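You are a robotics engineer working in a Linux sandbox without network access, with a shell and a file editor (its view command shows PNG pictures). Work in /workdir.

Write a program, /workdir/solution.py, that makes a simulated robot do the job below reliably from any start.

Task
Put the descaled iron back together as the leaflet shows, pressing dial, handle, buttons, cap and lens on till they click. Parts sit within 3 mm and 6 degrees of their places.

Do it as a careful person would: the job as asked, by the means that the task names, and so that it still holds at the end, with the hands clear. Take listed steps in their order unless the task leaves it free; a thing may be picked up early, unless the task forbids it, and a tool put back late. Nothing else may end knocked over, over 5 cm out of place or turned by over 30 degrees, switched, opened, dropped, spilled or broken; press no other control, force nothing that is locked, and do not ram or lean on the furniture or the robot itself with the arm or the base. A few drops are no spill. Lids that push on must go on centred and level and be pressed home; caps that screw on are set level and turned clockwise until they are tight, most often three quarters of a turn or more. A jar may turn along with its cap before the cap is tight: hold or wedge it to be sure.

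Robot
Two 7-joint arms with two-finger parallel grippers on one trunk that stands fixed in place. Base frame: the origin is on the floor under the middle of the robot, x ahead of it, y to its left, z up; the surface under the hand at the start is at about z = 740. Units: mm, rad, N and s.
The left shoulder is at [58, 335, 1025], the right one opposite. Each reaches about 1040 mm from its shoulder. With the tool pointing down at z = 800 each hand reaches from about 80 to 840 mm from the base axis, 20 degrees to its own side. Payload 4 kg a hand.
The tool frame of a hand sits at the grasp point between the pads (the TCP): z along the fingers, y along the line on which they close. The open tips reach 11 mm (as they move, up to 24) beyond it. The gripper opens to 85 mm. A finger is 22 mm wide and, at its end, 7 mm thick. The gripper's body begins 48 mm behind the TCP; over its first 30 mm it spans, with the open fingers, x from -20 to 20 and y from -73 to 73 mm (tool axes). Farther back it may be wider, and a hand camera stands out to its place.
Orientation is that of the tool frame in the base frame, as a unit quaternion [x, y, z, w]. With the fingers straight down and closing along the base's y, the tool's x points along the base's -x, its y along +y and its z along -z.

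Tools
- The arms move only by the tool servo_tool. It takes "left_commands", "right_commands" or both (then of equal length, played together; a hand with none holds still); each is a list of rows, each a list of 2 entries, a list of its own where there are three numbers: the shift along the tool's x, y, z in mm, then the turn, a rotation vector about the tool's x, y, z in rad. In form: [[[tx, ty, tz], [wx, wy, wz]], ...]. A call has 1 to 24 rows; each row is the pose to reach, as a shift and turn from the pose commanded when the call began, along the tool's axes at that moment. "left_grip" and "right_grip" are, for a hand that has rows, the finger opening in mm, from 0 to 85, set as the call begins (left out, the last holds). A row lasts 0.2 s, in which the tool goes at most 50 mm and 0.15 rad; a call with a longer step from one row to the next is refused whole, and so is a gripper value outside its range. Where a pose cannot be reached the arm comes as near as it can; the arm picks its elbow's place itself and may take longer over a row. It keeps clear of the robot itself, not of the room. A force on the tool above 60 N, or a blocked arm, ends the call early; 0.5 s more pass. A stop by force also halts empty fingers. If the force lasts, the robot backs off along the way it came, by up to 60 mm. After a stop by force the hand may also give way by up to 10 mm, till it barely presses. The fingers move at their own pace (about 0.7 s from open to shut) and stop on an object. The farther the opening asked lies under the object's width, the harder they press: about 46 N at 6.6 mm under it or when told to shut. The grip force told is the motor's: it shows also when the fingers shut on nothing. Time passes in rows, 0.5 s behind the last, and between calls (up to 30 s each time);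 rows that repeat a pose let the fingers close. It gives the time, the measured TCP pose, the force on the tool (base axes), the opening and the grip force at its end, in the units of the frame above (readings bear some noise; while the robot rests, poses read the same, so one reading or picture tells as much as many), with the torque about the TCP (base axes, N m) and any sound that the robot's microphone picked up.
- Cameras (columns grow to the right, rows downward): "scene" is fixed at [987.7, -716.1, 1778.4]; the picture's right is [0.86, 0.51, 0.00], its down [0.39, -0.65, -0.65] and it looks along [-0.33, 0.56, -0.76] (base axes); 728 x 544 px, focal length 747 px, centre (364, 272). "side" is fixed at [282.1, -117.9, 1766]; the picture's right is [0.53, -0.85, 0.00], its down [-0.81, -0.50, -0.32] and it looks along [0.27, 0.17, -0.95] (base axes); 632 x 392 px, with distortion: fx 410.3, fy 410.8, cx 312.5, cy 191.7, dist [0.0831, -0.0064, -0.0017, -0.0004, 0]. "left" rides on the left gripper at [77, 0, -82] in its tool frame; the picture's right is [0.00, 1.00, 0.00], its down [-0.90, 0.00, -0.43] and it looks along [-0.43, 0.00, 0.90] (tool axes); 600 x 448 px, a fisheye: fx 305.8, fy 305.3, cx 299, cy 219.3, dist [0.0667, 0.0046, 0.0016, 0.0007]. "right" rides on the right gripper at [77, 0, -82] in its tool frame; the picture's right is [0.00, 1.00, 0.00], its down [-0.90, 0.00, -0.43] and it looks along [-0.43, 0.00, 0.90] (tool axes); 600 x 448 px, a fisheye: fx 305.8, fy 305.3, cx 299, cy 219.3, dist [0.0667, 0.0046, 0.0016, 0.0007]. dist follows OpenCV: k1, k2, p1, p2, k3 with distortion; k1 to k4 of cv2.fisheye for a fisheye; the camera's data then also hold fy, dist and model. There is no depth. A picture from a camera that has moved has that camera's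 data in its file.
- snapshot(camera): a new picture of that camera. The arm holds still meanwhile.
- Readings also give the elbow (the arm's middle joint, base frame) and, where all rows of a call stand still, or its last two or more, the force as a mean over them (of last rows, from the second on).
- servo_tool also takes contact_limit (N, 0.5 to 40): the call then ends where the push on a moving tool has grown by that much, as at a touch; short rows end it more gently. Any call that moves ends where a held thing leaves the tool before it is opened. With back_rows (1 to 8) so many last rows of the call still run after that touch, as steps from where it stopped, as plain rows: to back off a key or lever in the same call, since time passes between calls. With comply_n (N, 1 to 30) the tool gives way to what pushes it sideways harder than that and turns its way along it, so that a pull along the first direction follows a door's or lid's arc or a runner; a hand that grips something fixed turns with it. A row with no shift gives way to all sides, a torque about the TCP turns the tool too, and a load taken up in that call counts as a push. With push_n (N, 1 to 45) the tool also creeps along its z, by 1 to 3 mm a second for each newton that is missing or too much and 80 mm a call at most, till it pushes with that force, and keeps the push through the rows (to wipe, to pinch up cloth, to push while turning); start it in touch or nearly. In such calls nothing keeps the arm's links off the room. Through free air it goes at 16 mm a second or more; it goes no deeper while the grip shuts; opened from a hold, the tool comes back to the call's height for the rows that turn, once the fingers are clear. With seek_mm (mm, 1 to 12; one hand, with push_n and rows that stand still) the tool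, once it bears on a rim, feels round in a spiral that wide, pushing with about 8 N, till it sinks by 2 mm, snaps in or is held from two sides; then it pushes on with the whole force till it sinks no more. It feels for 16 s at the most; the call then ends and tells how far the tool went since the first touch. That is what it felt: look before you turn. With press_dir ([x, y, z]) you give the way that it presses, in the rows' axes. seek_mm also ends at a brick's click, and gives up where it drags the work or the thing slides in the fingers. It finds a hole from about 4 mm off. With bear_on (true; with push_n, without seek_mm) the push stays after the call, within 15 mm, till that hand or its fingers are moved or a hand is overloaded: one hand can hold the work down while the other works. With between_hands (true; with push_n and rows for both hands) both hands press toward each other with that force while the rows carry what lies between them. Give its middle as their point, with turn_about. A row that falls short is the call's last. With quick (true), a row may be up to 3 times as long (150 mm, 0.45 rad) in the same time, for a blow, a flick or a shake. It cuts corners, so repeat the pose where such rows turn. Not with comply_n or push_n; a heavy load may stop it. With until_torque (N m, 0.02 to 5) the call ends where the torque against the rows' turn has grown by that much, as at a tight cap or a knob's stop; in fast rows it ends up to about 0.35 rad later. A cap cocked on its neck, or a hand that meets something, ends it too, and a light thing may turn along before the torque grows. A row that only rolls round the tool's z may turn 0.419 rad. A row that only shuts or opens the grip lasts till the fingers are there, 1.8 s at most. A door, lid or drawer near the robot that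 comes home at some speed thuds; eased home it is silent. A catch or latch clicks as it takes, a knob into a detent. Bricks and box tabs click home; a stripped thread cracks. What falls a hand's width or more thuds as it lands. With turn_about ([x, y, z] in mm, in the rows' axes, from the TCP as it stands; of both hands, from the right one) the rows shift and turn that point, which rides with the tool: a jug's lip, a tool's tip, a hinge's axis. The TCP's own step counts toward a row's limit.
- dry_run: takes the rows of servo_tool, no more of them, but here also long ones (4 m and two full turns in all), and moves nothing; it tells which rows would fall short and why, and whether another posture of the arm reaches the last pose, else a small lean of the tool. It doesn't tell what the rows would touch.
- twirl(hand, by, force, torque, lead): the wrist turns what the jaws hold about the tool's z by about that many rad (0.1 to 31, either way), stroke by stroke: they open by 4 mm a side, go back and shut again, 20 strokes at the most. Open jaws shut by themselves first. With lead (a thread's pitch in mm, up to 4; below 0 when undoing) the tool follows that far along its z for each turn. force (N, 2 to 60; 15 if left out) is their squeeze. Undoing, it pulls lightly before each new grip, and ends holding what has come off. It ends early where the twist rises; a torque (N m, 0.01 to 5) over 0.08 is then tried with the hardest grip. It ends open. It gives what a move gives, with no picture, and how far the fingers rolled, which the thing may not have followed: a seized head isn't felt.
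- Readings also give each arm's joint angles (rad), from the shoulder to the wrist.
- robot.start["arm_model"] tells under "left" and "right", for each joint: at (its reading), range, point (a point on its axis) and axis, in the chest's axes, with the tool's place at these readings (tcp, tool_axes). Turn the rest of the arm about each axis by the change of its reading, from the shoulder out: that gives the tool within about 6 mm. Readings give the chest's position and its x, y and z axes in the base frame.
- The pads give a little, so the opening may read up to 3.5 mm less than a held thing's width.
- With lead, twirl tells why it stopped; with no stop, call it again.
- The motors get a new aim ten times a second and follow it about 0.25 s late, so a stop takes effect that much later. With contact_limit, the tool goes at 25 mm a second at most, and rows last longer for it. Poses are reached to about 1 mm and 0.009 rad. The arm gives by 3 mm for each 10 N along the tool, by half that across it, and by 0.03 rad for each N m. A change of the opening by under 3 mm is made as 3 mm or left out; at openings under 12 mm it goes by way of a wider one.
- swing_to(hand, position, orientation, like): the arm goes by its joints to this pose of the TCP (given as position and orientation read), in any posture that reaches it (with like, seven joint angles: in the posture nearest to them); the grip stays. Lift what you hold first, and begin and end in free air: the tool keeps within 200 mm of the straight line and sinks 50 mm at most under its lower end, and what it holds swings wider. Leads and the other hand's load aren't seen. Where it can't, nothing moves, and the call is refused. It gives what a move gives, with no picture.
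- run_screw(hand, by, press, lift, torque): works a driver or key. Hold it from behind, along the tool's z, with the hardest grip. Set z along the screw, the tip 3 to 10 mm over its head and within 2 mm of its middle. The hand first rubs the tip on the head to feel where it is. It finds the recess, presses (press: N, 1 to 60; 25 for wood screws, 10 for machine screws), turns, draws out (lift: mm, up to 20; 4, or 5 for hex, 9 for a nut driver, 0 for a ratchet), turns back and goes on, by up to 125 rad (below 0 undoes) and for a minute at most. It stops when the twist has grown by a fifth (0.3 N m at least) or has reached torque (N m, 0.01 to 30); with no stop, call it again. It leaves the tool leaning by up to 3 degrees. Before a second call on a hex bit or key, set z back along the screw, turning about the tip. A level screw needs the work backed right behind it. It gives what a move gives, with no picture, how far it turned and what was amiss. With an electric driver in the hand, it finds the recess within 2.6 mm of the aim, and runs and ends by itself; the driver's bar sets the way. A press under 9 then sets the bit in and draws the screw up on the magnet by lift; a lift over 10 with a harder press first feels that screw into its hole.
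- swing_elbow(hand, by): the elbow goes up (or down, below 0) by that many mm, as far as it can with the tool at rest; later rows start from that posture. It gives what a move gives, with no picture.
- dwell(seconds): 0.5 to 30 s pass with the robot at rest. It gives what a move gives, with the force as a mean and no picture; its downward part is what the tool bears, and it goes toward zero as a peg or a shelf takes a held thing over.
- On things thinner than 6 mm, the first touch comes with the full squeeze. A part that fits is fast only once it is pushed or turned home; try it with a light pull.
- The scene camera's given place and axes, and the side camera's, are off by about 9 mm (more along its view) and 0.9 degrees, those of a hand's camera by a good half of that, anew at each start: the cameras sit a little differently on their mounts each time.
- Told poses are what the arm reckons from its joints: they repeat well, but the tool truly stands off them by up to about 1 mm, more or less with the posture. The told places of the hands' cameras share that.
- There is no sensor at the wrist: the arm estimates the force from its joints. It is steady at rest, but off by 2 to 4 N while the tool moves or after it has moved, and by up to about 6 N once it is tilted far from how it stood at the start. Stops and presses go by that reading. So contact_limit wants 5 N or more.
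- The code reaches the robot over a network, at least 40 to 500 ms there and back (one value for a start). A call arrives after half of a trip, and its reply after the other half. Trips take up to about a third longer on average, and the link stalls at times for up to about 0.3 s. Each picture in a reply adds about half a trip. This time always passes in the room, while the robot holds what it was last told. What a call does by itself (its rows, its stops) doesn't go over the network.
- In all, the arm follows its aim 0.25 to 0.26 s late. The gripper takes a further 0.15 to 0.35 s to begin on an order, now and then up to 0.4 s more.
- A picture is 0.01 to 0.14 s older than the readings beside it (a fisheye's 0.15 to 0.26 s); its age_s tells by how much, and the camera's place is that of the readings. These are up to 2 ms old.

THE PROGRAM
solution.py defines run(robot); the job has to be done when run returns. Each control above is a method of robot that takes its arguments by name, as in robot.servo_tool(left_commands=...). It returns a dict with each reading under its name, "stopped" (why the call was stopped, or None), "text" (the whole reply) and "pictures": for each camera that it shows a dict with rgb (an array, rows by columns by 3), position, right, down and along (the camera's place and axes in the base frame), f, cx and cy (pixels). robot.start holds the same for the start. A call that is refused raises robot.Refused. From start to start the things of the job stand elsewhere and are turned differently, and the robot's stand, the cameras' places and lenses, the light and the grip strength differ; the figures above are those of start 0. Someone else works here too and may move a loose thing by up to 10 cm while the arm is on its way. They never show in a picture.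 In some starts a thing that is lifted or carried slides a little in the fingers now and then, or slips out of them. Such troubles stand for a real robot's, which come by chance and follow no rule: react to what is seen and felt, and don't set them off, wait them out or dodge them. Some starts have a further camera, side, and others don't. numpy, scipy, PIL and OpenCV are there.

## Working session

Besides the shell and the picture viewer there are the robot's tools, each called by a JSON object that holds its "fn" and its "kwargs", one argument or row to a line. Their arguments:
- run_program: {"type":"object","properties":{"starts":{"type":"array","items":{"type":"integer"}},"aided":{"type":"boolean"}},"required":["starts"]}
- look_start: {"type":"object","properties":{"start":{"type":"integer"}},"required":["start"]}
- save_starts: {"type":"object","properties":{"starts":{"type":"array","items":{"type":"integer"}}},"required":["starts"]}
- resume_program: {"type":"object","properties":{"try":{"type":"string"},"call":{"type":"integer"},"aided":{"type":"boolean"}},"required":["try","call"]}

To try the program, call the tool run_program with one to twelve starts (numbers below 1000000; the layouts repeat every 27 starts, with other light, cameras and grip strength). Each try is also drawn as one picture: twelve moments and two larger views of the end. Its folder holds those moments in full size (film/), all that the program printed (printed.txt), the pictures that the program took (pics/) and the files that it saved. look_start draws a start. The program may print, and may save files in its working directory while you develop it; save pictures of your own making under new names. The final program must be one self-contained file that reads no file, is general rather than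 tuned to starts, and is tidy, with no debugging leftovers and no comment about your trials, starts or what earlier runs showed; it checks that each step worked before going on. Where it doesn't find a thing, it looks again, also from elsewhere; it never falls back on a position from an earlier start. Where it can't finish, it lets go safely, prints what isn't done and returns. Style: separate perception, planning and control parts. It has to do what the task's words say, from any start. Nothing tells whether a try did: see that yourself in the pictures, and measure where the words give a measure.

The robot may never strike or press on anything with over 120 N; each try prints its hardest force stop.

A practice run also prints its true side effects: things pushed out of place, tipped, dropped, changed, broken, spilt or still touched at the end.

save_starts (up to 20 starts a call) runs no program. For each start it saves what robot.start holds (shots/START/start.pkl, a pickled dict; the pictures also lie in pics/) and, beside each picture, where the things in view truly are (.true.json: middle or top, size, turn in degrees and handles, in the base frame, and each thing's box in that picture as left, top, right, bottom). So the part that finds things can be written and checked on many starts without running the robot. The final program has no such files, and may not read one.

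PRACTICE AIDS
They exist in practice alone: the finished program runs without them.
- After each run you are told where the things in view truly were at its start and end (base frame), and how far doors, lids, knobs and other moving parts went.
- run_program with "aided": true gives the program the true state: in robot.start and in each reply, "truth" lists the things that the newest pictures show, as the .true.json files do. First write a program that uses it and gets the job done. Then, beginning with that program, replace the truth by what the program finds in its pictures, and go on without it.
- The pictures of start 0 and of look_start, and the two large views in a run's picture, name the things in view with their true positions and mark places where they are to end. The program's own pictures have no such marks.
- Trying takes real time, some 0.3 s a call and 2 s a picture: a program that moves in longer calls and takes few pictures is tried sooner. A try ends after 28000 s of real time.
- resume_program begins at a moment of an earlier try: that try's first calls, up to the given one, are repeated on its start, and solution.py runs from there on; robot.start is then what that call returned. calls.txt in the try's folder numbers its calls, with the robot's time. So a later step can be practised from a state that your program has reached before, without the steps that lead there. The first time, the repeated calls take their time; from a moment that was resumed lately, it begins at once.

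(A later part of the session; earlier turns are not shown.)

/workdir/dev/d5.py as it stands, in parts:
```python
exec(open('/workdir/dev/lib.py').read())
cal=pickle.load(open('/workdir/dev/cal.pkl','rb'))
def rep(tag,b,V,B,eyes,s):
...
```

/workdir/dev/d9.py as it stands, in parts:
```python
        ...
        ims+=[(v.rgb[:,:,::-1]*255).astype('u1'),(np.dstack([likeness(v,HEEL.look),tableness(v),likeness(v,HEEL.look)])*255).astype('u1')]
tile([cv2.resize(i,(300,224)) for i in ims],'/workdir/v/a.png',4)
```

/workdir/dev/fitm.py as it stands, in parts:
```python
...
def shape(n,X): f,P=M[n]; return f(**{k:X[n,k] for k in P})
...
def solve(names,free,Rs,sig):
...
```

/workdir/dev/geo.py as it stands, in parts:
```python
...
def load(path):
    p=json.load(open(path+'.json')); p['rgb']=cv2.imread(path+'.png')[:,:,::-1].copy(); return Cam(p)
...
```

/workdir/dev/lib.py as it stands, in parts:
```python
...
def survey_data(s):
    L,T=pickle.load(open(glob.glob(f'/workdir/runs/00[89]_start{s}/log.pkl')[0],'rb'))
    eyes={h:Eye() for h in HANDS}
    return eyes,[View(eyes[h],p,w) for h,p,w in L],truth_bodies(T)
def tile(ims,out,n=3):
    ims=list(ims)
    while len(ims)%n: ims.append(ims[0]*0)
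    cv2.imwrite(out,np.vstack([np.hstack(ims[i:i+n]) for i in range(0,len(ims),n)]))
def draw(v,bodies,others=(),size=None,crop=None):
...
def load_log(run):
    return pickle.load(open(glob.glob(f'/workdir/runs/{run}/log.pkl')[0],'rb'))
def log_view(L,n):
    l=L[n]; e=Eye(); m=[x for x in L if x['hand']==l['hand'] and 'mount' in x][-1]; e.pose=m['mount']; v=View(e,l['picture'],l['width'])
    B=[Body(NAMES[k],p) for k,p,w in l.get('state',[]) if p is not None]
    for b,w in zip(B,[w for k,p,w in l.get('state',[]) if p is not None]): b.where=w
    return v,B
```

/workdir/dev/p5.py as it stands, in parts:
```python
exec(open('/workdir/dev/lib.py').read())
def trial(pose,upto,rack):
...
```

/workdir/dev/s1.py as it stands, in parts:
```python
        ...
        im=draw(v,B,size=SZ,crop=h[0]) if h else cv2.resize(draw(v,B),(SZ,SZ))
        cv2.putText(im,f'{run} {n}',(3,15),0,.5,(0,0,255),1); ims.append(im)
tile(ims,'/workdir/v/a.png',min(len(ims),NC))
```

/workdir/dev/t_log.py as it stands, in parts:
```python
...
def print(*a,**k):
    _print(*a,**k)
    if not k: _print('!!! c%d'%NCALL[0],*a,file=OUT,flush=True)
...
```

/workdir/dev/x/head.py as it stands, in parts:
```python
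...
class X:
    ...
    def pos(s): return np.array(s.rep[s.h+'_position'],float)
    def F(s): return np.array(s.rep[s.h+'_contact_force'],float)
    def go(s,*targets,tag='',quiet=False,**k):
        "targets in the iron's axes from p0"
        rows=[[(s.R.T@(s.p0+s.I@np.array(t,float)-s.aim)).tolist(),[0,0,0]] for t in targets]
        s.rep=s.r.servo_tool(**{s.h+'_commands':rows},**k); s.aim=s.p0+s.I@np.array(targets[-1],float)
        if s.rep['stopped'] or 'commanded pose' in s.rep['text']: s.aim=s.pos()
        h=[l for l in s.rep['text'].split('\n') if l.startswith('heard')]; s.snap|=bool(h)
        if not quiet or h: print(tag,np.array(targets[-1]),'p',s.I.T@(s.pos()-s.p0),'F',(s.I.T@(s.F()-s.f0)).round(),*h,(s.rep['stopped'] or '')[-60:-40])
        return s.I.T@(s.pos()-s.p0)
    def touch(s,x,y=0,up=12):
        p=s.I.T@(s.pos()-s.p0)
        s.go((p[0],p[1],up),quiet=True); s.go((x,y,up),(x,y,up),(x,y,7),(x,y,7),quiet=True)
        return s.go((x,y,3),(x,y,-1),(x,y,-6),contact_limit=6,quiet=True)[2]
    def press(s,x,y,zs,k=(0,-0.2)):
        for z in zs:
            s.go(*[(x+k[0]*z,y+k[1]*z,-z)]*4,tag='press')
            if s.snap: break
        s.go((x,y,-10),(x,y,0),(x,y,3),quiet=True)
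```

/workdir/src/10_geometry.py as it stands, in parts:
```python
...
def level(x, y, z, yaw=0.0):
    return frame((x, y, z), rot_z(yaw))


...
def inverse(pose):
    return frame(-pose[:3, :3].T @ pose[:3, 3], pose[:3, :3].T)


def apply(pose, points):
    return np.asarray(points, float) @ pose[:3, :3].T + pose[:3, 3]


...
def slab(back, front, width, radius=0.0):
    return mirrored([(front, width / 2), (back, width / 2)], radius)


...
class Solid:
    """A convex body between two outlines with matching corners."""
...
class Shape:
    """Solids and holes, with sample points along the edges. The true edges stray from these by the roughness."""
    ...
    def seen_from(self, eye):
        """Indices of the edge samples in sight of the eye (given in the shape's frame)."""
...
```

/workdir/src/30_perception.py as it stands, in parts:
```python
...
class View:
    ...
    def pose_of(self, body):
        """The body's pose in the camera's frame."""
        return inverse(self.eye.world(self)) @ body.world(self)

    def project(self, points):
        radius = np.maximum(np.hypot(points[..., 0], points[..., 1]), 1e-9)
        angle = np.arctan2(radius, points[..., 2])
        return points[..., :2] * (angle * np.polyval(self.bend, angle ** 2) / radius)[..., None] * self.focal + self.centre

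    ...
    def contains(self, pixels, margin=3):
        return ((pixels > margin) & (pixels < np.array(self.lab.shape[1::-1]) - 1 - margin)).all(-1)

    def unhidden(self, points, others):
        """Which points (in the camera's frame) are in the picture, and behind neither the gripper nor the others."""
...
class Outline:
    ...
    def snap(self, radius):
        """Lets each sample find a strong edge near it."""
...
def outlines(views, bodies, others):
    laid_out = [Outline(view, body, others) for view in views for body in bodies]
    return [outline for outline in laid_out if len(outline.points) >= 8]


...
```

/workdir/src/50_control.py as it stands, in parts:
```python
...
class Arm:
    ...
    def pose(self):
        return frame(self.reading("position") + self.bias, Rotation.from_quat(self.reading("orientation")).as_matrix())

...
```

{"fn": "resume_program", "kwargs": {
  "try": "018_start3",
  "call": 432
}}

```text
start 3: the program crashed; ended at 833 s after 17 calls; force stops 0; side effects: none; picture: runs/020_start3/film.png
truly, at the start (base frame, mm): steel iron soleplate middle [718.0, 99.0, 762.0], turned -81.0 degrees; cream thermostat middle [648.0, -260.0, 759.0], turned 99.0 degrees; red steam seal middle [599.0, 102.0, 756.0], turned 18.0 degrees; dark heat skirt middle [682.0, 322.0, 748.0], turned 6.0 degrees; teal water tank middle [537.0, -299.0, 767.0], turned 163.0 degrees; white heel rest middle [549.0, 469.0, 772.0], turned 146.0 degrees; white piston pump middle [501.0, 61.0, 777.0], turned -106.0 degrees; white piston pump middle [487.0, 13.0, 777.0], turned -106.0 degrees; green anti-scale rod middle [474.0, -36.0, 796.0], turned -106.0 degrees; yellow heat dial middle [819.0, -170.0, 747.0], turned -179.0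 degrees; iron handle middle [485.0, 315.0, 755.0], turned 113.0 degrees; blue pump button middle [581.0, -49.0, 747.0], turned 168.0 degrees; blue pump button middle [743.0, -74.0, 747.0], turned 118.0 degrees; white filler cap middle [556.0, 182.0, 748.0], turned 20.0 degrees; orange pilot lens middle [650.0, -141.0, 747.0], turned -58.0 degrees; wooden parts rack middle [494.0, 37.0, 760.0], turned -106.0 degrees
truly, at the end (base frame, mm): steel iron soleplate middle [718.0, 98.0, 762.0], turned -81.0 degrees; dark heat skirt middle [718.0, 100.0, 764.0], turned -81.0 degrees; teal water tank middle [726.0, 55.0, 799.0], turned -81.0 degrees; white heel rest middle [705.0, 188.0, 804.0], turned 99.0 degrees; white piston pump middle [735.0, 81.0, 828.0], turned -96.0 degrees; white piston pump middle [710.0, 77.0, 827.0], turned -36.0 degrees; green anti-scale rod middle [474.0, -35.0, 796.0], turned -105.0 degrees; yellow heat dial middle [712.0, 137.0, 783.0], turned 145.0 degrees; iron handle middle [716.0, 119.0, 841.0], turned -81.0 degrees; blue pump button middle [581.0, -49.0, 747.0], turned 168.0 degrees; blue pump button middle [743.0, -74.0, 747.0], turned 118.0 degrees; white filler cap middle [556.0, 182.0, 748.0], turned 20.0 degrees; orange pilot lens middle [650.0, -141.0, 747.0], turned -58.0 degrees; leaflet middle [951.0, 97.0, 873.0], turned -99.0 degrees; wooden parts rack middle [494.0, 37.0, 760.0], turned -105.0 degrees
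profile [np.float64(-0.1), np.float64(0.2), np.float64(0.4), np.float64(0.5), np.float64(0.4)]
Traceback (most recent call last):
  File "solution.py", line 32, in run
    x.touch(a+54); print('at',a); x.press(a+54,0,(8,16,24,32,38)); prof()
    ~~~~~~~^^^^^^
  File "solution.py", line 20, in touch
    s.go((p[0],p[1],up),quiet=True); s.go((x,y,up),(x,y,up),(x,y,7),(x,y,7),quiet=True)
                                     ~~~~^^^^^^^^^^^^^^^^^^^^^^^^^^^^^^^^^^^^^^^^^^^^^^
  File "solution.py", line 13, in go
    s.rep=s.r.servo_tool(**{s.h+'_commands':rows},**k); s.aim=s.p0+s.I@np.array(targets[-1],float)
          ~~~~~~~~~~~~~~^^^^^^^^^^^^^^^^^^^^^^^^^^^^^^
Refused: row 1 steps farther than a row can; nothing moved
```

```bash
cd /workdir; sed -i 's/s.go((x,y,up),(x,y,up),(x,y,7),(x,y,7),quiet=True)/s.go(*[(p[0]+(x-p[0])*k\/4,y,up) for k in (1,2,3,4,4)],(x,y,7),(x,y,7),quiet=True)/' dev/x/head.py
cat dev/x/head.py - > solution.py <<'E'
def run(robot):
    x=X(robot,'left',-82)
    def prof(): print('profile',np.array([x.touch(a+54) for a in (-54,-4,64)]))
    for a in (-4,64,-30):
        x.touch(a+54); print('at',a); x.press(a+54,0,(10,20,30,38)); prof()
        if x.snap: break
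E
```

```text
(no output)
```

{"fn": "resume_program", "kwargs": {
  "try": "018_start3",
  "call": 432
}}

```text
start 3: the program ran to its end; ended at 886 s after 51 calls; force stops 0; side effects: ir handle is still touched; picture: runs/021_start3/film.png
truly, at the start (base frame, mm): steel iron soleplate middle [718.0, 99.0, 762.0], turned -81.0 degrees; cream thermostat middle [648.0, -260.0, 759.0], turned 99.0 degrees; red steam seal middle [599.0, 102.0, 756.0], turned 18.0 degrees; dark heat skirt middle [682.0, 322.0, 748.0], turned 6.0 degrees; teal water tank middle [537.0, -299.0, 767.0], turned 163.0 degrees; white heel rest middle [549.0, 469.0, 772.0], turned 146.0 degrees; white piston pump middle [501.0, 61.0, 777.0], turned -106.0 degrees; white piston pump middle [487.0, 13.0, 777.0], turned -106.0 degrees; green anti-scale rod middle [474.0, -36.0, 796.0], turned -106.0 degrees; yellow heat dial middle [819.0, -170.0, 747.0], turned -179.0 degrees; iron handle middle [485.0, 315.0, 755.0], turned 113.0 degrees; blue pump button middle [581.0, -49.0, 747.0], turned 168.0 degrees; blue pump button middle [743.0, -74.0, 747.0], turned 118.0 degrees; white filler cap middle [556.0, 182.0, 748.0], turned 20.0 degrees; orange pilot lens middle [650.0, -141.0, 747.0], turned -58.0 degrees; wooden parts rack middle [494.0, 37.0, 760.0], turned -106.0 degrees
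truly, at the end (base frame, mm): steel iron soleplate middle [719.0, 98.0, 762.0], turned -81.0 degrees; dark heat skirt middle [718.0, 99.0, 764.0], turned -81.0 degrees; teal water tank middle [726.0, 55.0, 799.0], turned -81.0 degrees; white heel rest middle [706.0, 188.0, 804.0], turned 99.0 degrees; white piston pump middle [735.0, 82.0, 827.0], turned -96.0 degrees; white piston pump middle [710.0, 78.0, 827.0], turned -37.0 degrees; green anti-scale rod middle [474.0, -35.0, 796.0], turned -105.0 degrees; yellow heat dial middle [712.0, 136.0, 783.0], turned 145.0 degrees; iron handle middle [716.0, 121.0, 841.0], turned -81.0 degrees; blue pump button middle [581.0, -49.0, 747.0], turned 168.0 degrees; blue pump button middle [743.0, -74.0, 747.0], turned 118.0 degrees; white filler cap middle [556.0, 182.0, 748.0], turned 20.0 degrees; orange pilot lens middle [650.0, -141.0, 747.0], turned -58.0 degrees; leaflet middle [951.0, 97.0, 873.0], turned -99.0 degrees; wooden parts rack middle [494.0, 37.0, 760.0], turned -105.0 degrees
at -4
press [ 50.  -2. -10.] p [50.5 -0.3  0.2] F [2. 2. 8.] 
press [ 50.  -4. -20.] p [50.8 -0.5 -0.2] F [ 1.  1. 19.] 
press [ 50.  -6. -30.] p [50.8 -0.7 -0.3] F [ 0. -1. 31.] 
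press [ 50.   -7.6 -38. ] p [50.9 -0.8 -0.3] F [-1. -2. 40.] 
profile [ 0.  -0.1 -1.8]
at 64
press [118.  -2. -10.] p [118.    0.1  -2.1] F [2. 0. 7.] 
press [118.  -4. -20.] p [117.9  -0.1  -2.3] F [-1.  0. 17.] 
press [118.  -6. -30.] p [118.   -0.2  -2.4] F [-3. -2. 28.] 
press [118.   -7.6 -38. ] p [118.1  -0.2  -2.5] F [-4. -3. 37.] 
profile [-0.3 -0.2 -1.9]
at -30
press [ 24.  -2. -10.] p [23.6 -0.1 -0.2] F [ 0.  1. 10.] 
press [ 24.  -4. -20.] p [23.7 -0.2 -0.2] F [-2. -1. 20.] 
press [ 24.  -6. -30.] p [23.8 -0.4 -0.3] F [-3.  0. 32.] 
press [ 24.   -7.6 -38. ] p [23.8 -0.7 -0.3] F [-3. -2. 41.] 
profile [-0.2 -0.1 -1.9]
```

```bash
cd /workdir; cat > dev/h2.py <<'E'
exec(open('/workdir/dev/lib.py').read())
# close crops of the loose heel with the true +x direction
ims=[]
for s in (0,1,3,6,13,2,5,7):
    eyes,V,B=survey_data(s); cal=pickle.load(open('/workdir/dev/cal.pkl','rb'))
    for h in HANDS: eyes[h].pose=cal[s][0][h]
    H=[b for b in B if b.kind is HEEL][0]
    for sign in (1,-1):
        c=[]
        for v in V:
            e=inverse(v.pose_of(H))[:3,3]; u=v.project(apply(v.pose_of(H),HEEL.shape.corners))
            if v.contains(u).all() and v.unhidden(apply(v.pose_of(H),HEEL.shape.corners),()).all(): c.append((sign*e[0]/np.linalg.norm(e)**2,v,u,e))
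        if not c: continue
        sc,v,u,e=max(c,key=lambda x:x[0])
        if sc<0.0009: continue
        lo,hi=u.min(0),u.max(0); cc=(lo+hi)/2; size=300; k=size/((hi-lo).max()*1.15)
        im=cv2.warpAffine((v.rgb[:,:,::-1]*255).astype('u1'),np.array([[k,0,size/2-k*cc[0]],[0,k,size/2-k*cc[1]]]),(size,size),flags=cv2.INTER_CUBIC)
        cv2.putText(im,'s%d %s'%(s,'FRONT' if sign>0 else 'REAR'),(3,15),0,.5,(0,0,255),1); ims.append(im)
tile(ims[:12],'/workdir/v/a.png',4)
E
python3 dev/h2.py
```

```text
(no output)
```

View /workdir/v/a.png

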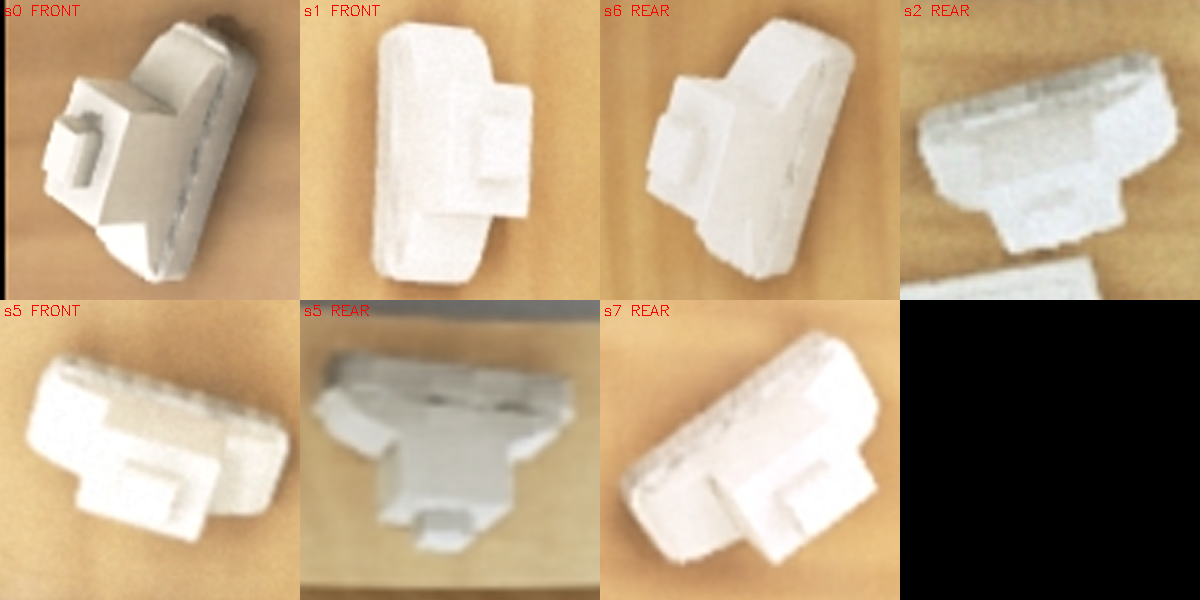

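```bash
cd /workdir; cat > dev/h3.py <<'E'
exec(open('/workdir/dev/lib.py').read())
ims=[]
for run in ('017_start0','018_start6','018_start3'):
    L=load_log(run); c=[]
    for n,l in enumerate(L):
        if 'state' not in l or n<12: continue
        H=[(p,w) for k,p,w in l['state'] if k=='heel rest']
        T=[t for t in (l['truth'] or []) if t['name'].endswith('rest')]
        if not H or H[0][1]=='held': continue
        v,B=log_view(L,n); H=[b for b in B if b.kind is HEEL][0]; S=[b for b in B if b.kind is SOLEPLATE][0]
        if H.where!='iron': continue
        flip=(1 if H.pose[:3,0]@S.pose[:3,0]>0 else -1)*(-1 if run.endswith('3') else 1)
        e=inverse(v.pose_of(H))[:3,3]-(0,0,30); u=v.project(apply(v.pose_of(H),HEEL.shape.corners))
        share=v.unhidden(apply(v.pose_of(H),HEEL.shape.points[HEEL.shape.seen_from(e+(0,0,30))]),[b for b in B if b is not H]).mean()
        c.append((flip*e[0]/np.linalg.norm(e)**2*share**2,v,u,n))
    c.sort(key=lambda x:x[0])
    for sc,v,u,n in c[:2]+c[-2:]:
        lo,hi=u.min(0),u.max(0); cc=(lo+hi)/2; size=320; k=size/((hi-lo).max()*1.1)
        im=cv2.warpAffine((v.rgb[:,:,::-1]**1.8*255).astype('u1'),np.array([[k,0,size/2-k*cc[0]],[0,k,size/2-k*cc[1]]]),(size,size),flags=cv2.INTER_CUBIC)
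        cv2.putText(im,'%s %d %s'%(run[4:],n,'FRONT' if sc>0 else 'REAR'),(3,15),0,.5,(0,0,255),1); ims.append(im)
tile(ims,'/workdir/v/a.png',4)
E
python3 dev/h3.py; python3 -c "
import json
for t in json.load(open('/workdir/shots/3/pics/000_scene.true.json')) if True else []:
    print(t if isinstance(t,str) else {k:v for k,v in t.items() if k!='box'} if 'rest' in t['name'] or 'handle' in t['name'] or 'thermo' in t['name'] else '',end=' ')
" 2>&1 | cut -c1-1200
```

```text
time_s things 
```

View /workdir/v/a.png

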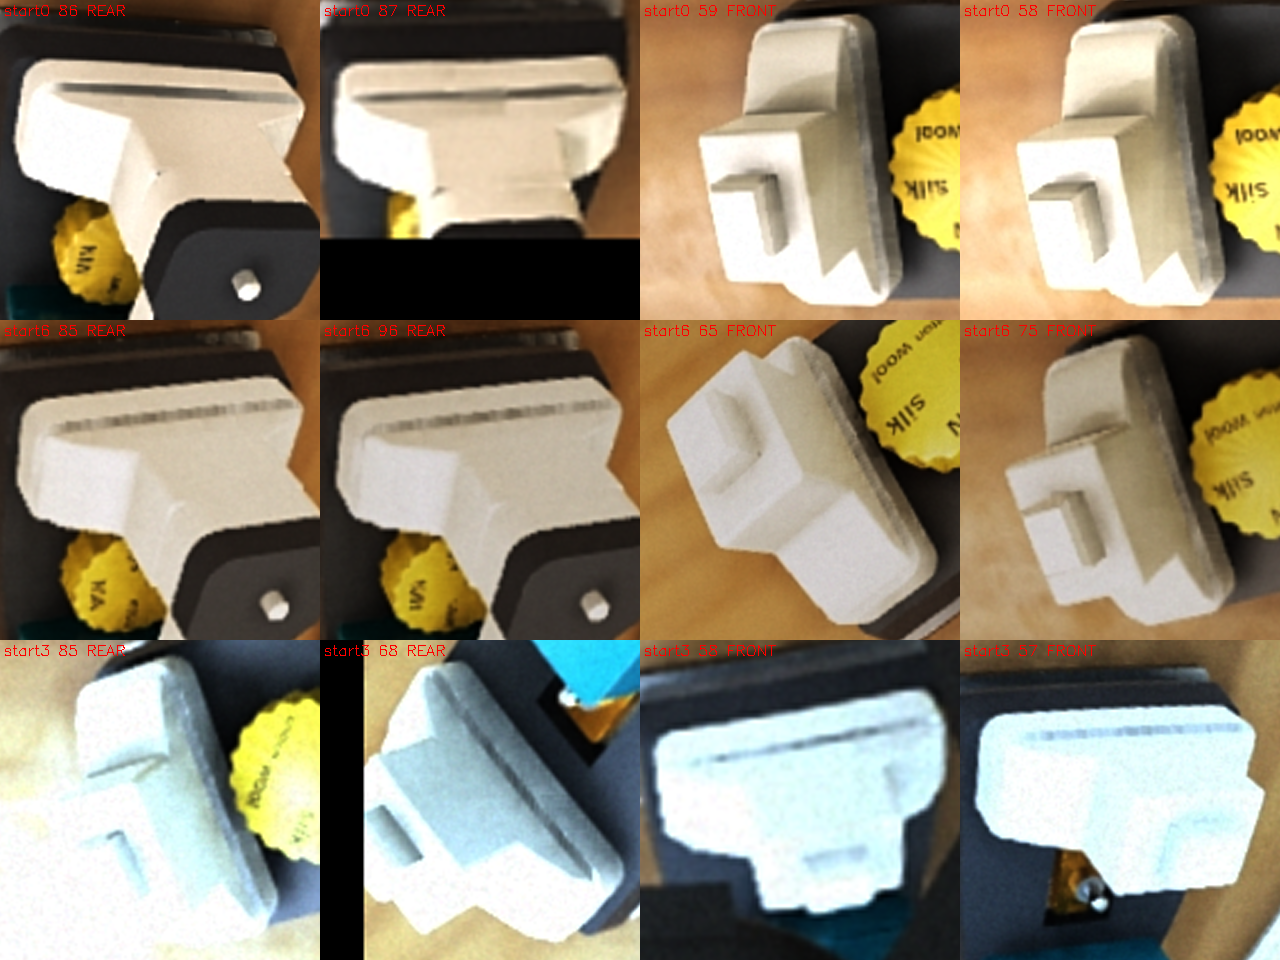

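```bash
cd /workdir; python3 -c "
import json,pickle
for t in json.load(open('/workdir/shots/3/pics/000_scene.true.json'))['things']:
    if any(w in t['name'] for w in ('rest','handle','thermo')): print(t)
L=pickle.load(open('runs/018_start3/log.pkl','rb'))
for n in (91,102,135):
  for t in L[n]['truth']:
    if any(w in t['name'] for w in ('rest','handle','sole','tank')): print(n,{k:v for k,v in t.items() if k not in('box','size','handles')})
" 2>&1 | cut -c1-600; ls v | head -50 | tr '\n' ' '
```

```text
{'name': 'cream thermostat', 'centre': [648.0, -260.0, 759.0], 'size': [36.0, 26.0, 38.0], 'yaw': 99.0, 'tilt': 0, 'foot_top_z': [740.0, 778.0], 'box': [254, 178, 273, 198]}
{'name': 'white heel rest', 'centre': [549.0, 469.0, 772.0], 'size': [38.0, 95.0, 65.0], 'yaw': 146.0, 'tilt': 0, 'foot_top_z': [740.0, 805.0], 'box': [483, 452, 516, 523]}
{'name': 'iron handle', 'centre': [485.0, 315.0, 755.0], 'size': [172.0, 48.0, 30.0], 'yaw': 113.0, 'tilt': 0, 'foot_top_z': [740.0, 770.0], 'box': [429, 340, 528, 423]}
91 {'name': 'steel iron soleplate', 'centre': [718.0, 98.0, 762.0], 'yaw': -81.0, 'tilt': 0, 'foot_top_z': [740.0, 784.0]}
91 {'name': 'teal water tank', 'centre': [725.0, 55.0, 799.0], 'yaw': -81.0, 'tilt': 0, 'foot_top_z': [772.0, 826.0]}
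91 {'name': 'white heel rest', 'centre': [705.0, 188.0, 804.0], 'yaw': 99.0, 'tilt': 0, 'foot_top_z': [772.0, 837.0]}
91 {'name': 'iron handle', 'centre': [716.0, 120.0, 841.0], 'yaw': -81.0, 'tilt': 0, 'foot_top_z': [826.0, 857.0]}
102 {'name': 'steel iron soleplate', 'centre': [719.0, 98.0, 762.0], 'yaw': -82.0, 'tilt': 0, 'foot_top_z': [740.0, 784.0]}
102 {'name': 'teal water tank', 'centre': [726.0, 55.0, 799.0], 'yaw': -81.0, 'tilt': 0, 'foot_top_z': [772.0, 826.0]}
102 {'name': 'white heel rest', 'centre': [706.0, 188.0, 804.0], 'yaw': 99.0, 'tilt': 0, 'foot_top_z': [772.0, 837.0]}
102 {'name': 'iron handle', 'centre': [717.0, 119.0, 841.0], 'yaw': -81.0, 'tilt': 0, 'foot_top_z': [826.0, 856.0]}
135 {'name': 'steel iron soleplate', 'centre': [720.0, 98.0, 762.0], 'yaw': -82.0, 'tilt': 0, 'foot_top_z': [740.0, 784.0]}
135 {'name': 'teal water tank', 'centre': [728.0, 54.0, 799.0], 'yaw': -82.0, 'tilt': 0, 'foot_top_z': [772.0, 826.0]}
135 {'name': 'white heel rest', 'centre': [709.0, 187.0, 804.0], 'yaw': 98.0, 'tilt': 0, 'foot_top_z': [772.0, 837.0]}
135 {'name': 'iron handle', 'centre': [719.0, 119.0, 841.0], 'yaw': -82.0, 'tilt': 0, 'foot_top_z': [826.0, 856.0]}
a.png b.png c.png # Notes (dev only)
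```

```bash
cd /workdir; cat > dev/h4.py <<'E'
exec(open('/workdir/dev/lib.py').read())
from scipy.optimize import least_squares
def shape(p):
    b0,b1,w0,w1,t0,t1,c0,c1,s0,s1,zb,zw,wy,ty,cy,sy=p
    return Shape([Solid(slab(b0,b1,95.4,7),0,zb),Solid(slab(w0,w1,wy,5),zb,zw,slab(t0,t1,ty,1)),Solid(slab(c0,c1,cy,1),zw,54),Solid(slab(s0,s1,sy,.5),54,65)])
p0=np.array([-19,19,-17.5,17.5,-16.3,16.3,-16,16,-7.4,7.4,14.5,34,95.5,47.8,43.8,20])
for run in ('017_start0','018_start6','018_start3','018_start1'):
    L=load_log(run); D=[]
    for n,l in enumerate(L):
        if 'state' not in l or not [1 for k,p,w in l['state'] if k=='heel rest' and w=='iron']: continue
        v,B=log_view(L,n); H=[b for b in B if b.kind is HEEL][0]; S=[b for b in B if b.kind is SOLEPLATE][0]
        flip=(1 if H.pose[:3,0]@S.pose[:3,0]>0 else -1)*(-1 if run.endswith('3') else 1)
        if flip<0: H.pose=H.pose@level(0,0,0,np.pi)
        if np.linalg.norm(v.pose_of(H)[:3,3])>330: continue
        fit([v],{H:(1.5,1.5,.3,.002,.002,.01)},B,(3,2,1.5)); D.append((v,H,B))
    p=p0.copy()
    for it in range(3):
        A=[];r=[];W=[]; sh=shape(p); dsh=[shape(p+1e-3*np.eye(16)[i]) for i in range(16)]
        for v,H,B in D:
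            H.kind=HEEL._replace(shape=sh)
            fit([v],{H:(.5,.5,.3,.002,.002,.004)},B,(1.5,))
            O=outlines([v],[H],B)
            if not O: continue
            o=O[0]; o.snap(2 if it==0 else 1.5); idx=[np.flatnonzero((sh.points==q).all(1))[0] for q in o.points]
            J=np.column_stack([((v.project(apply(v.pose_of(H),d.points[idx]))-o.pixels)*o.across).sum(1)*1e3 if len(d.points)==len(sh.points) else np.zeros(len(idx)) for d in dsh])
            A.append(J); r.append(o.offsets); W.append(o.weights/(1+(o.offsets/.7)**2))
        A=np.vstack(A); r=np.concatenate(r); W=np.concatenate(W); p=p+np.linalg.solve((A.T*W)@A+3*np.eye(16),(A.T*W)@r)
    print(run,len(D),p.round(1),'centres',((p[0:10:2]+p[1:10:2])/2).round(2))
E
python3 dev/h4.py; cat dev/leaf.py | head -20
```

```text
017_start0 47 [-19.   18.8 -18.1  18.3 -15.5  16.3 -15.8  16.   -7.6   7.6  14.1  32.8  96.   46.8  43.3  19.9] centres [-0.09  0.06  0.39  0.08  0.01]
018_start6 36 [-18.9  18.9 -18.5  18.3 -14.4  16.8 -15.8  15.9  -7.7   7.3  14.3  33.4  95.7  47.   43.2  19.9] centres [-0.01 -0.1   1.21  0.05 -0.17]
018_start3 34 [-19.   18.8 -18.5  18.3 -16.1  16.4 -16.1  16.1  -7.4   7.8  14.4  32.2  96.   46.9  43.2  19.7] centres [-0.08 -0.13  0.18 -0.01  0.2 ]
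018_start1 30 [-18.9  18.9 -18.4  18.2 -15.7  16.9 -15.8  15.9  -7.9   7.6  14.2  32.1  96.   46.9  43.3  19.8] centres [-0.02 -0.07  0.6   0.06 -0.12]
import sys; sys.path.insert(0,'dev')
from geo import *
L=pickle.load(open('runs/005_start1/log.pkl','rb'))
a=np.array([837.8,396.5,747]); b=np.array([821.5,-20.3,748]); u=(b-a)/np.linalg.norm(b-a)
v=np.array([973.7,379.2,974])-a; v-=u*(u@v); v/=np.linalg.norm(v)
def panel(i,x0,x1,h0,h1,s=5.5):
    c=Cam(L[i][1]); X,H=np.meshgrid(np.arange(x0,x1,1/s),np.arange(h1,h0,-1/s))
    uv=c.project(a+X[...,None]*u+H[...,None]*v).astype('f4')
    return cv2.remap(c.rgb[:,:,::-1],uv[...,0],uv[...,1],cv2.INTER_CUBIC)
xs=(50,130,210,290,365)
P=[panel(i,xs[i]-48,xs[i]+48,172,272) for i in range(5)]+[panel(9-i,xs[i]-48,xs[i]+48,87,187) for i in range(5)]+[panel(10+i,xs[i]-48,xs[i]+48,0,100) for i in range(2)]
cv2.imwrite('v/a.png',np.vstack([np.hstack(P[0:3]),np.hstack(P[3:6])]))
cv2.imwrite('v/b.png',np.vstack([np.hstack(P[6:9]),np.hstack(P[9:12])]))
cv2.imwrite('v/c.png',np.hstack([panel(12,170,300,0,100,6.5),panel(14,285,415,0,100,6.5)]))
```

```bash
cd /workdir; awk '/^## pump/{f=1} /!!!/{f=0} f' runs/018_start1/log.txt | head -44 | cut -c1-110 | grep -v "track pump \[[0-9]*\] \|w0.0" ; cat > dev/s2.py <<'E'
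exec(open('/workdir/dev/lib.py').read())
# crops around a kind: run:views kind
import os; SZ=int(os.environ.get("SZ",400)); NC=int(os.environ.get("NC",3)); ims=[]
for a in sys.argv[2:]:
    run,ns=a.split(':'); L=load_log(run)
    for n in map(int,ns.split(',')):
        v,B=log_view(L,n); h=[b for b in B if b.kind.name.startswith(sys.argv[1])]
        im=draw(v,B,size=SZ,crop=h[-1]); cv2.putText(im,f'{run} {n}',(3,15),0,.5,(0,0,255),1); ims.append(im)
tile(ims,'/workdir/v/a.png',min(len(ims),NC))
E
python3 dev/s2.py pump 018_start1:58,59,61,62,63,66; python3 -c "
import pickle
L=pickle.load(open('runs/018_start1/log.pkl','rb'))
for n in (53,56,57,58,59,61):
  print(n,[(t['centre'],t['tilt'],t['foot_top_z']) for t in L[n]['truth'] if 'pump' in t['name'] and 'button' not in t['name']])"
```

```text
## pump left cost0 tilt-0 early0 c228 t490
  track pump [48, 49] True [-0.1  0.   0.  -1.6  0.1  1.2] sup67
    c236 l 7.0 w22.1 miss [ 0.  -0.2 -0.3] z-0.3 F [-1  0  1]  
    c237 l w8.1 miss [ 0.3 -0.2 -0.3] z-0.3 F [-1  0  1]  
  held 50 [ -0.7   0.2   0.    0.5 -17.8  -1.2] sup74 w 8.1
  held 51 [ 0.1  0.   0.   0.3  1.8 -0.7] sup77 w 8.1
  track tank [51] True [-0.2  1.5  0.1  2.3  0.5 -1.9] sup76
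  held 52 [ 0.1  0.   0.   0.2  2.2 -0.4] sup83 w 8.1
  track tank [51, 52] True [ 0.2 -0.3 -0.5 -3.4 -0.3 -2.2] sup69
    c247 l 7.0 w8.1 miss [ 0.5 -0.6  8. ] z31.0 F [ 0 -1  2]  T
  GAUGE pump 1.1
    c248 l 7.0 w8.1 miss [-0.3  0.3 30. ] z23.0 F [ 0 -1  0]  T
    c249 l 15 w8.1 miss [ 0.5 -0.3  8.7] z-0.3 F [-1  1  1]  T
  FEEL pump True calls 3 gap-0.3 off 0.0 0.0 left
  PRESS pump x0 gap0.7 click False left tilt0 c251
## pump left cost0 tilt-7 early0 c260 t543
  track pump [54, 55] True [ 0.   0.   0.1 -0.7  0.8  1.3] sup70
    c267 l 7.0 w22.1 miss [ 0.4 -0.1 -0.5] z-0.5 F [0 0 2]  
    c268 l w8.1 miss [ 0.6 -0.1 -0.4] z-0.4 F [0 0 2]  
  held 56 [-0.5  0.2  0.  -0.5 -7.   0.9] sup67 w 8.1
  held 57 [-0.2  0.1  0.  -0.  -6.9  0.1] sup83 w 8.1
  track tank [57] True [-0.2  0.3 -0.1  2.6  1.4  2.5] sup67
  held 58 [ 0.2 -0.   0.  -0.3 46.4  0.5] sup79 w 8.1
  track tank [57, 58] True [ 0.1 -0.2 -0.5 -2.4 -0.1 -3. ] sup70
    c278 l 7.0 w8.1 miss [ 0.4 -1.2  8. ] z31.0 F [ 0 -1  2]  T
  GAUGE pump 1.1
    c279 l 7.0 w8.1 miss [ 0.3  0.1 32.4] z25.4 F [-1 -1  1]  T
    c280 l 15 w8.1 miss [ 0.6 -0.8 30.4] z21.4 F [-1 -2  0]  T
    c281 l 22 w8.1 miss [ 1.8 -0.2 28.8] z15.6 F [ 0 -1  2]  T
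  FEEL pump True calls 4 gap15.6 off 0.0 0.0 left
53 [([635.0, 130.0, 827.0], 1, [796.0, 858.0]), ([505.0, 85.0, 777.0], 0, [746.0, 808.0])]
56 [([635.0, 131.0, 827.0], 1, [796.0, 858.0]), ([504.0, 85.0, 822.0], 0, [791.0, 853.0])]
57 [([635.0, 131.0, 827.0], 1, [796.0, 858.0]), ([615.0, 127.0, 910.0], 1, [879.0, 942.0])]
58 [([635.0, 131.0, 827.0], 1, [796.0, 858.0]), ([658.0, 133.0, 866.0], 1, [835.0, 897.0])]
59 [([635.0, 131.0, 827.0], 1, [796.0, 858.0]), ([661.0, 134.0, 843.0], 5, [811.0, 874.0])]
61 [([634.0, 130.0, 827.0], 1, [796.0, 858.0]), ([660.0, 134.0, 841.0], 4, [809.0, 872.0])]
```

View /workdir/v/a.png

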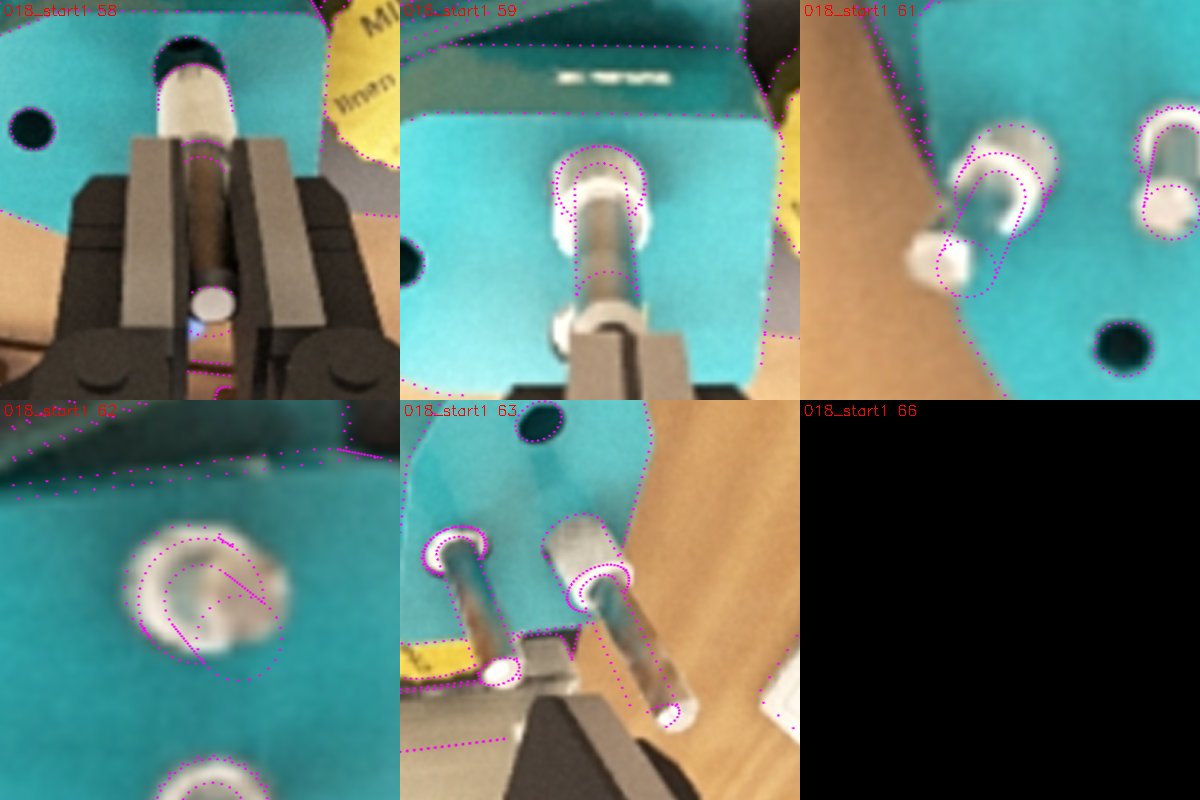

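```bash
cd /workdir; cat dev/x/head.py - > solution.py <<'E'
def run(robot):
    x=X(robot,'left',-21); z0=x.touch(0,0)
    def rot(): return (x.I.T@Rotation.from_matrix(Rotation.from_quat(x.rep['left_orientation']).as_matrix()@x.R.T).as_rotvec()*1e3).round()
    print(x.rep['left_joint angles'],x.rep['left_position'],x.rep['left_elbow'],rot())
    for t in ((0,0,-10),(0,0,-20),(0,0,-30),(-4.5,0,-30),(-9,0,-30),(-13.5,0,-30),(-9,0,-30),(-9,5,-30),(-9,-5,-30),(-9,0,-30),(-6,0,-20),(-3,0,-10),(0,0,0)):
        p=x.go(*[t]*4,quiet=True); print(t,p,(x.I.T@(x.F()-x.f0)).round(1),rot())
    x.touch(0,0)
    for n in (20,40):
        t0=x.rep['clock']; x.rep=robot.servo_tool(left_commands=[[[0,0,0],[0,0,0]]]*8,push_n=n,press_dir=(x.R.T@[0,0,-1]).tolist(),comply_n=1)
        print(n,round(x.rep['clock']-t0,1),x.I.T@(x.pos()-x.p0),(x.I.T@(x.F()-x.f0)).round(1),rot(),[l for l in x.rep['text'].split('\n') if not l.startswith(('clock','left_','right_','chest'))])
E
```

```text
(no output)
```

{"fn": "resume_program", "kwargs": {
  "try": "018_start3",
  "call": 432
}}

```text
start 3: the program ran to its end; ended at 845 s after 21 calls; force stops 0; side effects: ir handle is still touched; picture: runs/022_start3/film.png
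truly, at the start (base frame, mm): steel iron soleplate middle [718.0, 99.0, 762.0], turned -81.0 degrees; cream thermostat middle [648.0, -260.0, 759.0], turned 99.0 degrees; red steam seal middle [599.0, 102.0, 756.0], turned 18.0 degrees; dark heat skirt middle [682.0, 322.0, 748.0], turned 6.0 degrees; teal water tank middle [537.0, -299.0, 767.0], turned 163.0 degrees; white heel rest middle [549.0, 469.0, 772.0], turned 146.0 degrees; white piston pump middle [501.0, 61.0, 777.0], turned -106.0 degrees; white piston pump middle [487.0, 13.0, 777.0], turned -106.0 degrees; green anti-scale rod middle [474.0, -36.0, 796.0], turned -106.0 degrees; yellow heat dial middle [819.0, -170.0, 747.0], turned -179.0 degrees; iron handle middle [485.0, 315.0, 755.0], turned 113.0 degrees; blue pump button middle [581.0, -49.0, 747.0], turned 168.0 degrees; blue pump button middle [743.0, -74.0, 747.0], turned 118.0 degrees; white filler cap middle [556.0, 182.0, 748.0], turned 20.0 degrees; orange pilot lens middle [650.0, -141.0, 747.0], turned -58.0 degrees; wooden parts rack middle [494.0, 37.0, 760.0], turned -106.0 degrees
truly, at the end (base frame, mm): steel iron soleplate middle [718.0, 98.0, 762.0], turned -81.0 degrees; dark heat skirt middle [718.0, 100.0, 764.0], turned -81.0 degrees; teal water tank middle [726.0, 55.0, 799.0], turned -81.0 degrees; white heel rest middle [705.0, 188.0, 804.0], turned 99.0 degrees; white piston pump middle [734.0, 82.0, 828.0], turned -96.0 degrees; white piston pump middle [709.0, 77.0, 827.0], turned -36.0 degrees; green anti-scale rod middle [474.0, -35.0, 796.0], turned -105.0 degrees; yellow heat dial middle [712.0, 137.0, 783.0], turned 145.0 degrees; iron handle middle [716.0, 120.0, 841.0], turned -81.0 degrees; blue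 pump button middle [581.0, -49.0, 747.0], turned 168.0 degrees; blue pump button middle [743.0, -74.0, 747.0], turned 118.0 degrees; white filler cap middle [556.0, 182.0, 748.0], turned 20.0 degrees; orange pilot lens middle [650.0, -141.0, 747.0], turned -58.0 degrees; leaflet middle [951.0, 97.0, 873.0], turned -99.0 degrees; wooden parts rack middle [494.0, 37.0, 760.0], turned -105.0 degrees
[0.14, 0.958, -0.18, 0.901, 0.077, 1.197, 0.632] [712.6, 166.8, 875.1] [400.9, 288.0, 1268.0] [0. 0. 0.]
(0, 0, -10) [ 0.7  0.2 -0.1] [-0.6 -0.4  9.8] [ 2. -6.  0.]
(0, 0, -20) [ 0.7  0.1 -0.2] [-5.9 -0.  22.4] [ 7. -9. -1.]
(0, 0, -30) [ 0.9 -0.1 -0.1] [-10.8  -0.5  34.8] [  9. -11.  -1.]
(-4.5, 0, -30) [ 0.6 -0.1  0. ] [-1.6 -1.5 33.2] [  8. -25.   1.]
(-9, 0, -30) [0.4 0.1 0. ] [ 4.1 -1.4 31.4] [  9. -37.  -1.]
(-13.5, 0, -30) [-1.7 -0.1  0.1] [ 9.7  0.7 29. ] [ 10. -45.   1.]
(-9, 0, -30) [-1.4 -0.1  0. ] [ 0.4  0.  31. ] [  9. -33.  -1.]
(-9, 5, -30) [-1.4  0.2  0.1] [ 0.9 -4.5 31. ] [  2. -32.  -2.]
(-9, -5, -30) [-1.4 -0.2  0. ] [ 3.8  4.9 29.6] [ 15. -33.  -1.]
(-9, 0, -30) [-1.4  0.   0. ] [ 2.4  0.5 30. ] [  8. -31.   0.]
(-6, 0, -20) [-1.2 -0.   0.1] [ 4.4  0.1 20. ] [  6. -23.   1.]
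(-3, 0, -10) [-0.8 -0.1 -0.2] [3.9 0.4 8.8] [  5. -12.   1.]
(0, 0, 0) [-0.7 -0.1 -0.2] [ 1.7 -1.3 -2.5] [0. 0. 0.]
20 2.3 [ 0.9 -0.4 -0.2] [-0.2 -2.3 17.2] [14.  1. -6.] ["left joints allow a turn about the tool's z of: [2.793, -4.014]"]
40 2.2 [ 0.7 -0.7 -0.4] [ 1.  -0.8 36.7] [26. -6. -7.] ["left joints allow a turn about the tool's z of: [2.793, -4.189]"]
```

```bash
cd /workdir; grep -B3 -A3 "no hand can take" runs/018_start3/log.txt | cut -c1-190; grep -h "^##\|SET DOWN" runs/018_start3/log.txt | sed -n 6,12p; grep -h "GAUGE\|FEEL\|PRESS" runs/018_start[136]/log.txt | awk '{printf "%s; ", $0} END{print ""}' | sed 's/  */ /g; s/click False//g; s/True //g' | cut -c1-2600
```

```text
    c247 l w0.0 miss [ 0.2 -0.4  0.1] z0.8 F [ 1 -1  2]  
    c248 l 7.0 w0.0 miss [-0.1 -0.5  9.8] z0.8 F [0 1 2]  T
  PRESS heel rest x0 gap0.8 click False left tilt-7 c240
!!! c249 Setback: no hand can take the dial to its seat.
STOCK [54, 63] 49s dial 818,-170/0 sole 717,97/-81 hand 484,315/112 leaf 873,113/-8 rack 472,-35/-105 butt 742,-73/0 butt 580,-48/0 lens 649,-140/0 cap 555,182/0
## dial right cost3 tilt-21 early0 c282 t540
  track dial [64] True [-0.3 -0.4  0.  -0.1  0.2  0. ] sup99
## heel rest left cost0 tilt-7 early0 c212 t416
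## dial right cost3 tilt-21 early0 c282 t540
  SET DOWN dial [590.  20.]
## dial left cost2 tilt-7 early0 c301 t602
## pump left cost1 tilt-14 early0 c339 t663
## pump left cost1 tilt-14 early0 c372 t712
## handle left cost4 tilt-14 early0 c405 t764
 FEEL thermostat calls 1 gap1.7 off 0.0 0.0 left; PRESS thermostat x0 gap0.4  left tilt-0 c57; GAUGE seal 0.2; FEEL seal calls 4 gap0.8 off -0.0 -0.0 left; PRESS seal x0 gap0.4  left tilt-7 c89; FEEL skirt calls 1 gap6.6 off 0.0 0.0 left; PRESS skirt x-5 gap0.7  left tilt7 c119; FEEL tank calls 1 gap-0.3 off 0.0 0.0 right; PRESS tank x-8 gap0.8  left tilt-7 c150; FEEL heel rest calls 1 gap-1.0 off 0.0 0.0 left; PRESS heel rest x0 gap0.6  left tilt-7 c183; GAUGE dial 0.3; FEEL dial calls 2 gap0.4 off 0.0 0.0 right; PRESS dial x0 gap0.2 click left tilt7 c215; GAUGE pump 1.1; FEEL pump calls 3 gap-0.3 off 0.0 0.0 left; PRESS pump x0 gap0.7  left tilt0 c251; GAUGE pump 1.1; FEEL pump calls 4 gap15.6 off 0.0 0.0 left; PRESS pump x0 gap14.3  left tilt-0 c283; FEEL thermostat calls 1 gap1.1 off 0.0 0.0 right; PRESS thermostat x0 gap0.4  left tilt-7 c55; GAUGE seal -0.3; FEEL seal calls 6 gap0.0 off 0.0 0.0 left; PRESS seal x0 gap0.2  left tilt-14 c91; FEEL skirt calls 1 gap6.0 off 0.0 0.0 left; PRESS skirt x-5 gap0.5  left tilt-14 c122; FEEL tank calls 3 gap-0.1 off -0.0 -0.0 right; PRESS tank x-8 gap0.5  left tilt-14 c201; FEEL heel rest calls 9 gap5.4 off -0.8 0.2 left; PRESS heel rest x0 gap0.8  left tilt-7 c240; GAUGE dial 0.8; FEEL dial calls 5 gap0.4 off 0.2 0.2 left; PRESS dial x0 gap0.9 click left tilt-14 c327; GAUGE pump 0.6; FEEL pump calls 5 gap1.4 off 0.0 0.0 left; PRESS pump x0 gap1.0  left tilt-14 c363; GAUGE pump 1.1; FEEL pump calls 4 gap1.5 off 0.0 0.0 left; PRESS pump x0 gap0.2  left tilt-7 c395; FEEL handle calls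 1 gap0.7 off 0.0 0.0 left; FEEL thermostat calls 1 gap0.9 off 0.0 0.0 left; PRESS thermostat x0 gap0.3  left tilt-7 c56; GAUGE seal 0.4; FEEL seal calls 4 gap1.4 off 0.0 -0.0 left; PRESS seal x0 gap0.1  left tilt-14 c88; FEEL skirt calls 1 gap6.7 off -0.0 0.0 left; PRESS skirt x-5 gap0.9  left tilt-14 c161; FEEL tank calls 1 gap0.2 off 0.0 0.0 right; PRESS tank x-8 gap0.3  right tilt-21 c194; FEEL heel rest calls 1 gap-0.1 off 0.0 0.0 left; PRESS heel rest x0 gap0.5  left tilt-7 c225; GAUGE dial 0.7; FEEL dial calls 2 gap0.3 off 0.0 0.0 left; PRESS dial x0 gap0.8 click left tilt-14 c274; GAUGE pump 0.8; FEEL pump calls 6 gap1.8 off -0.0 0.0 left; PRESS pump x0 gap-0.2  left tilt-14 c311; GAUGE pump 1.3; FEEL pump calls 5 gap2.0 off -0.0 0.0 left; PRESS pump x0 gap1.3  left tilt-14 c344; FEEL handle calls 1 gap1.3 off 0.0 0.0 left; 
```

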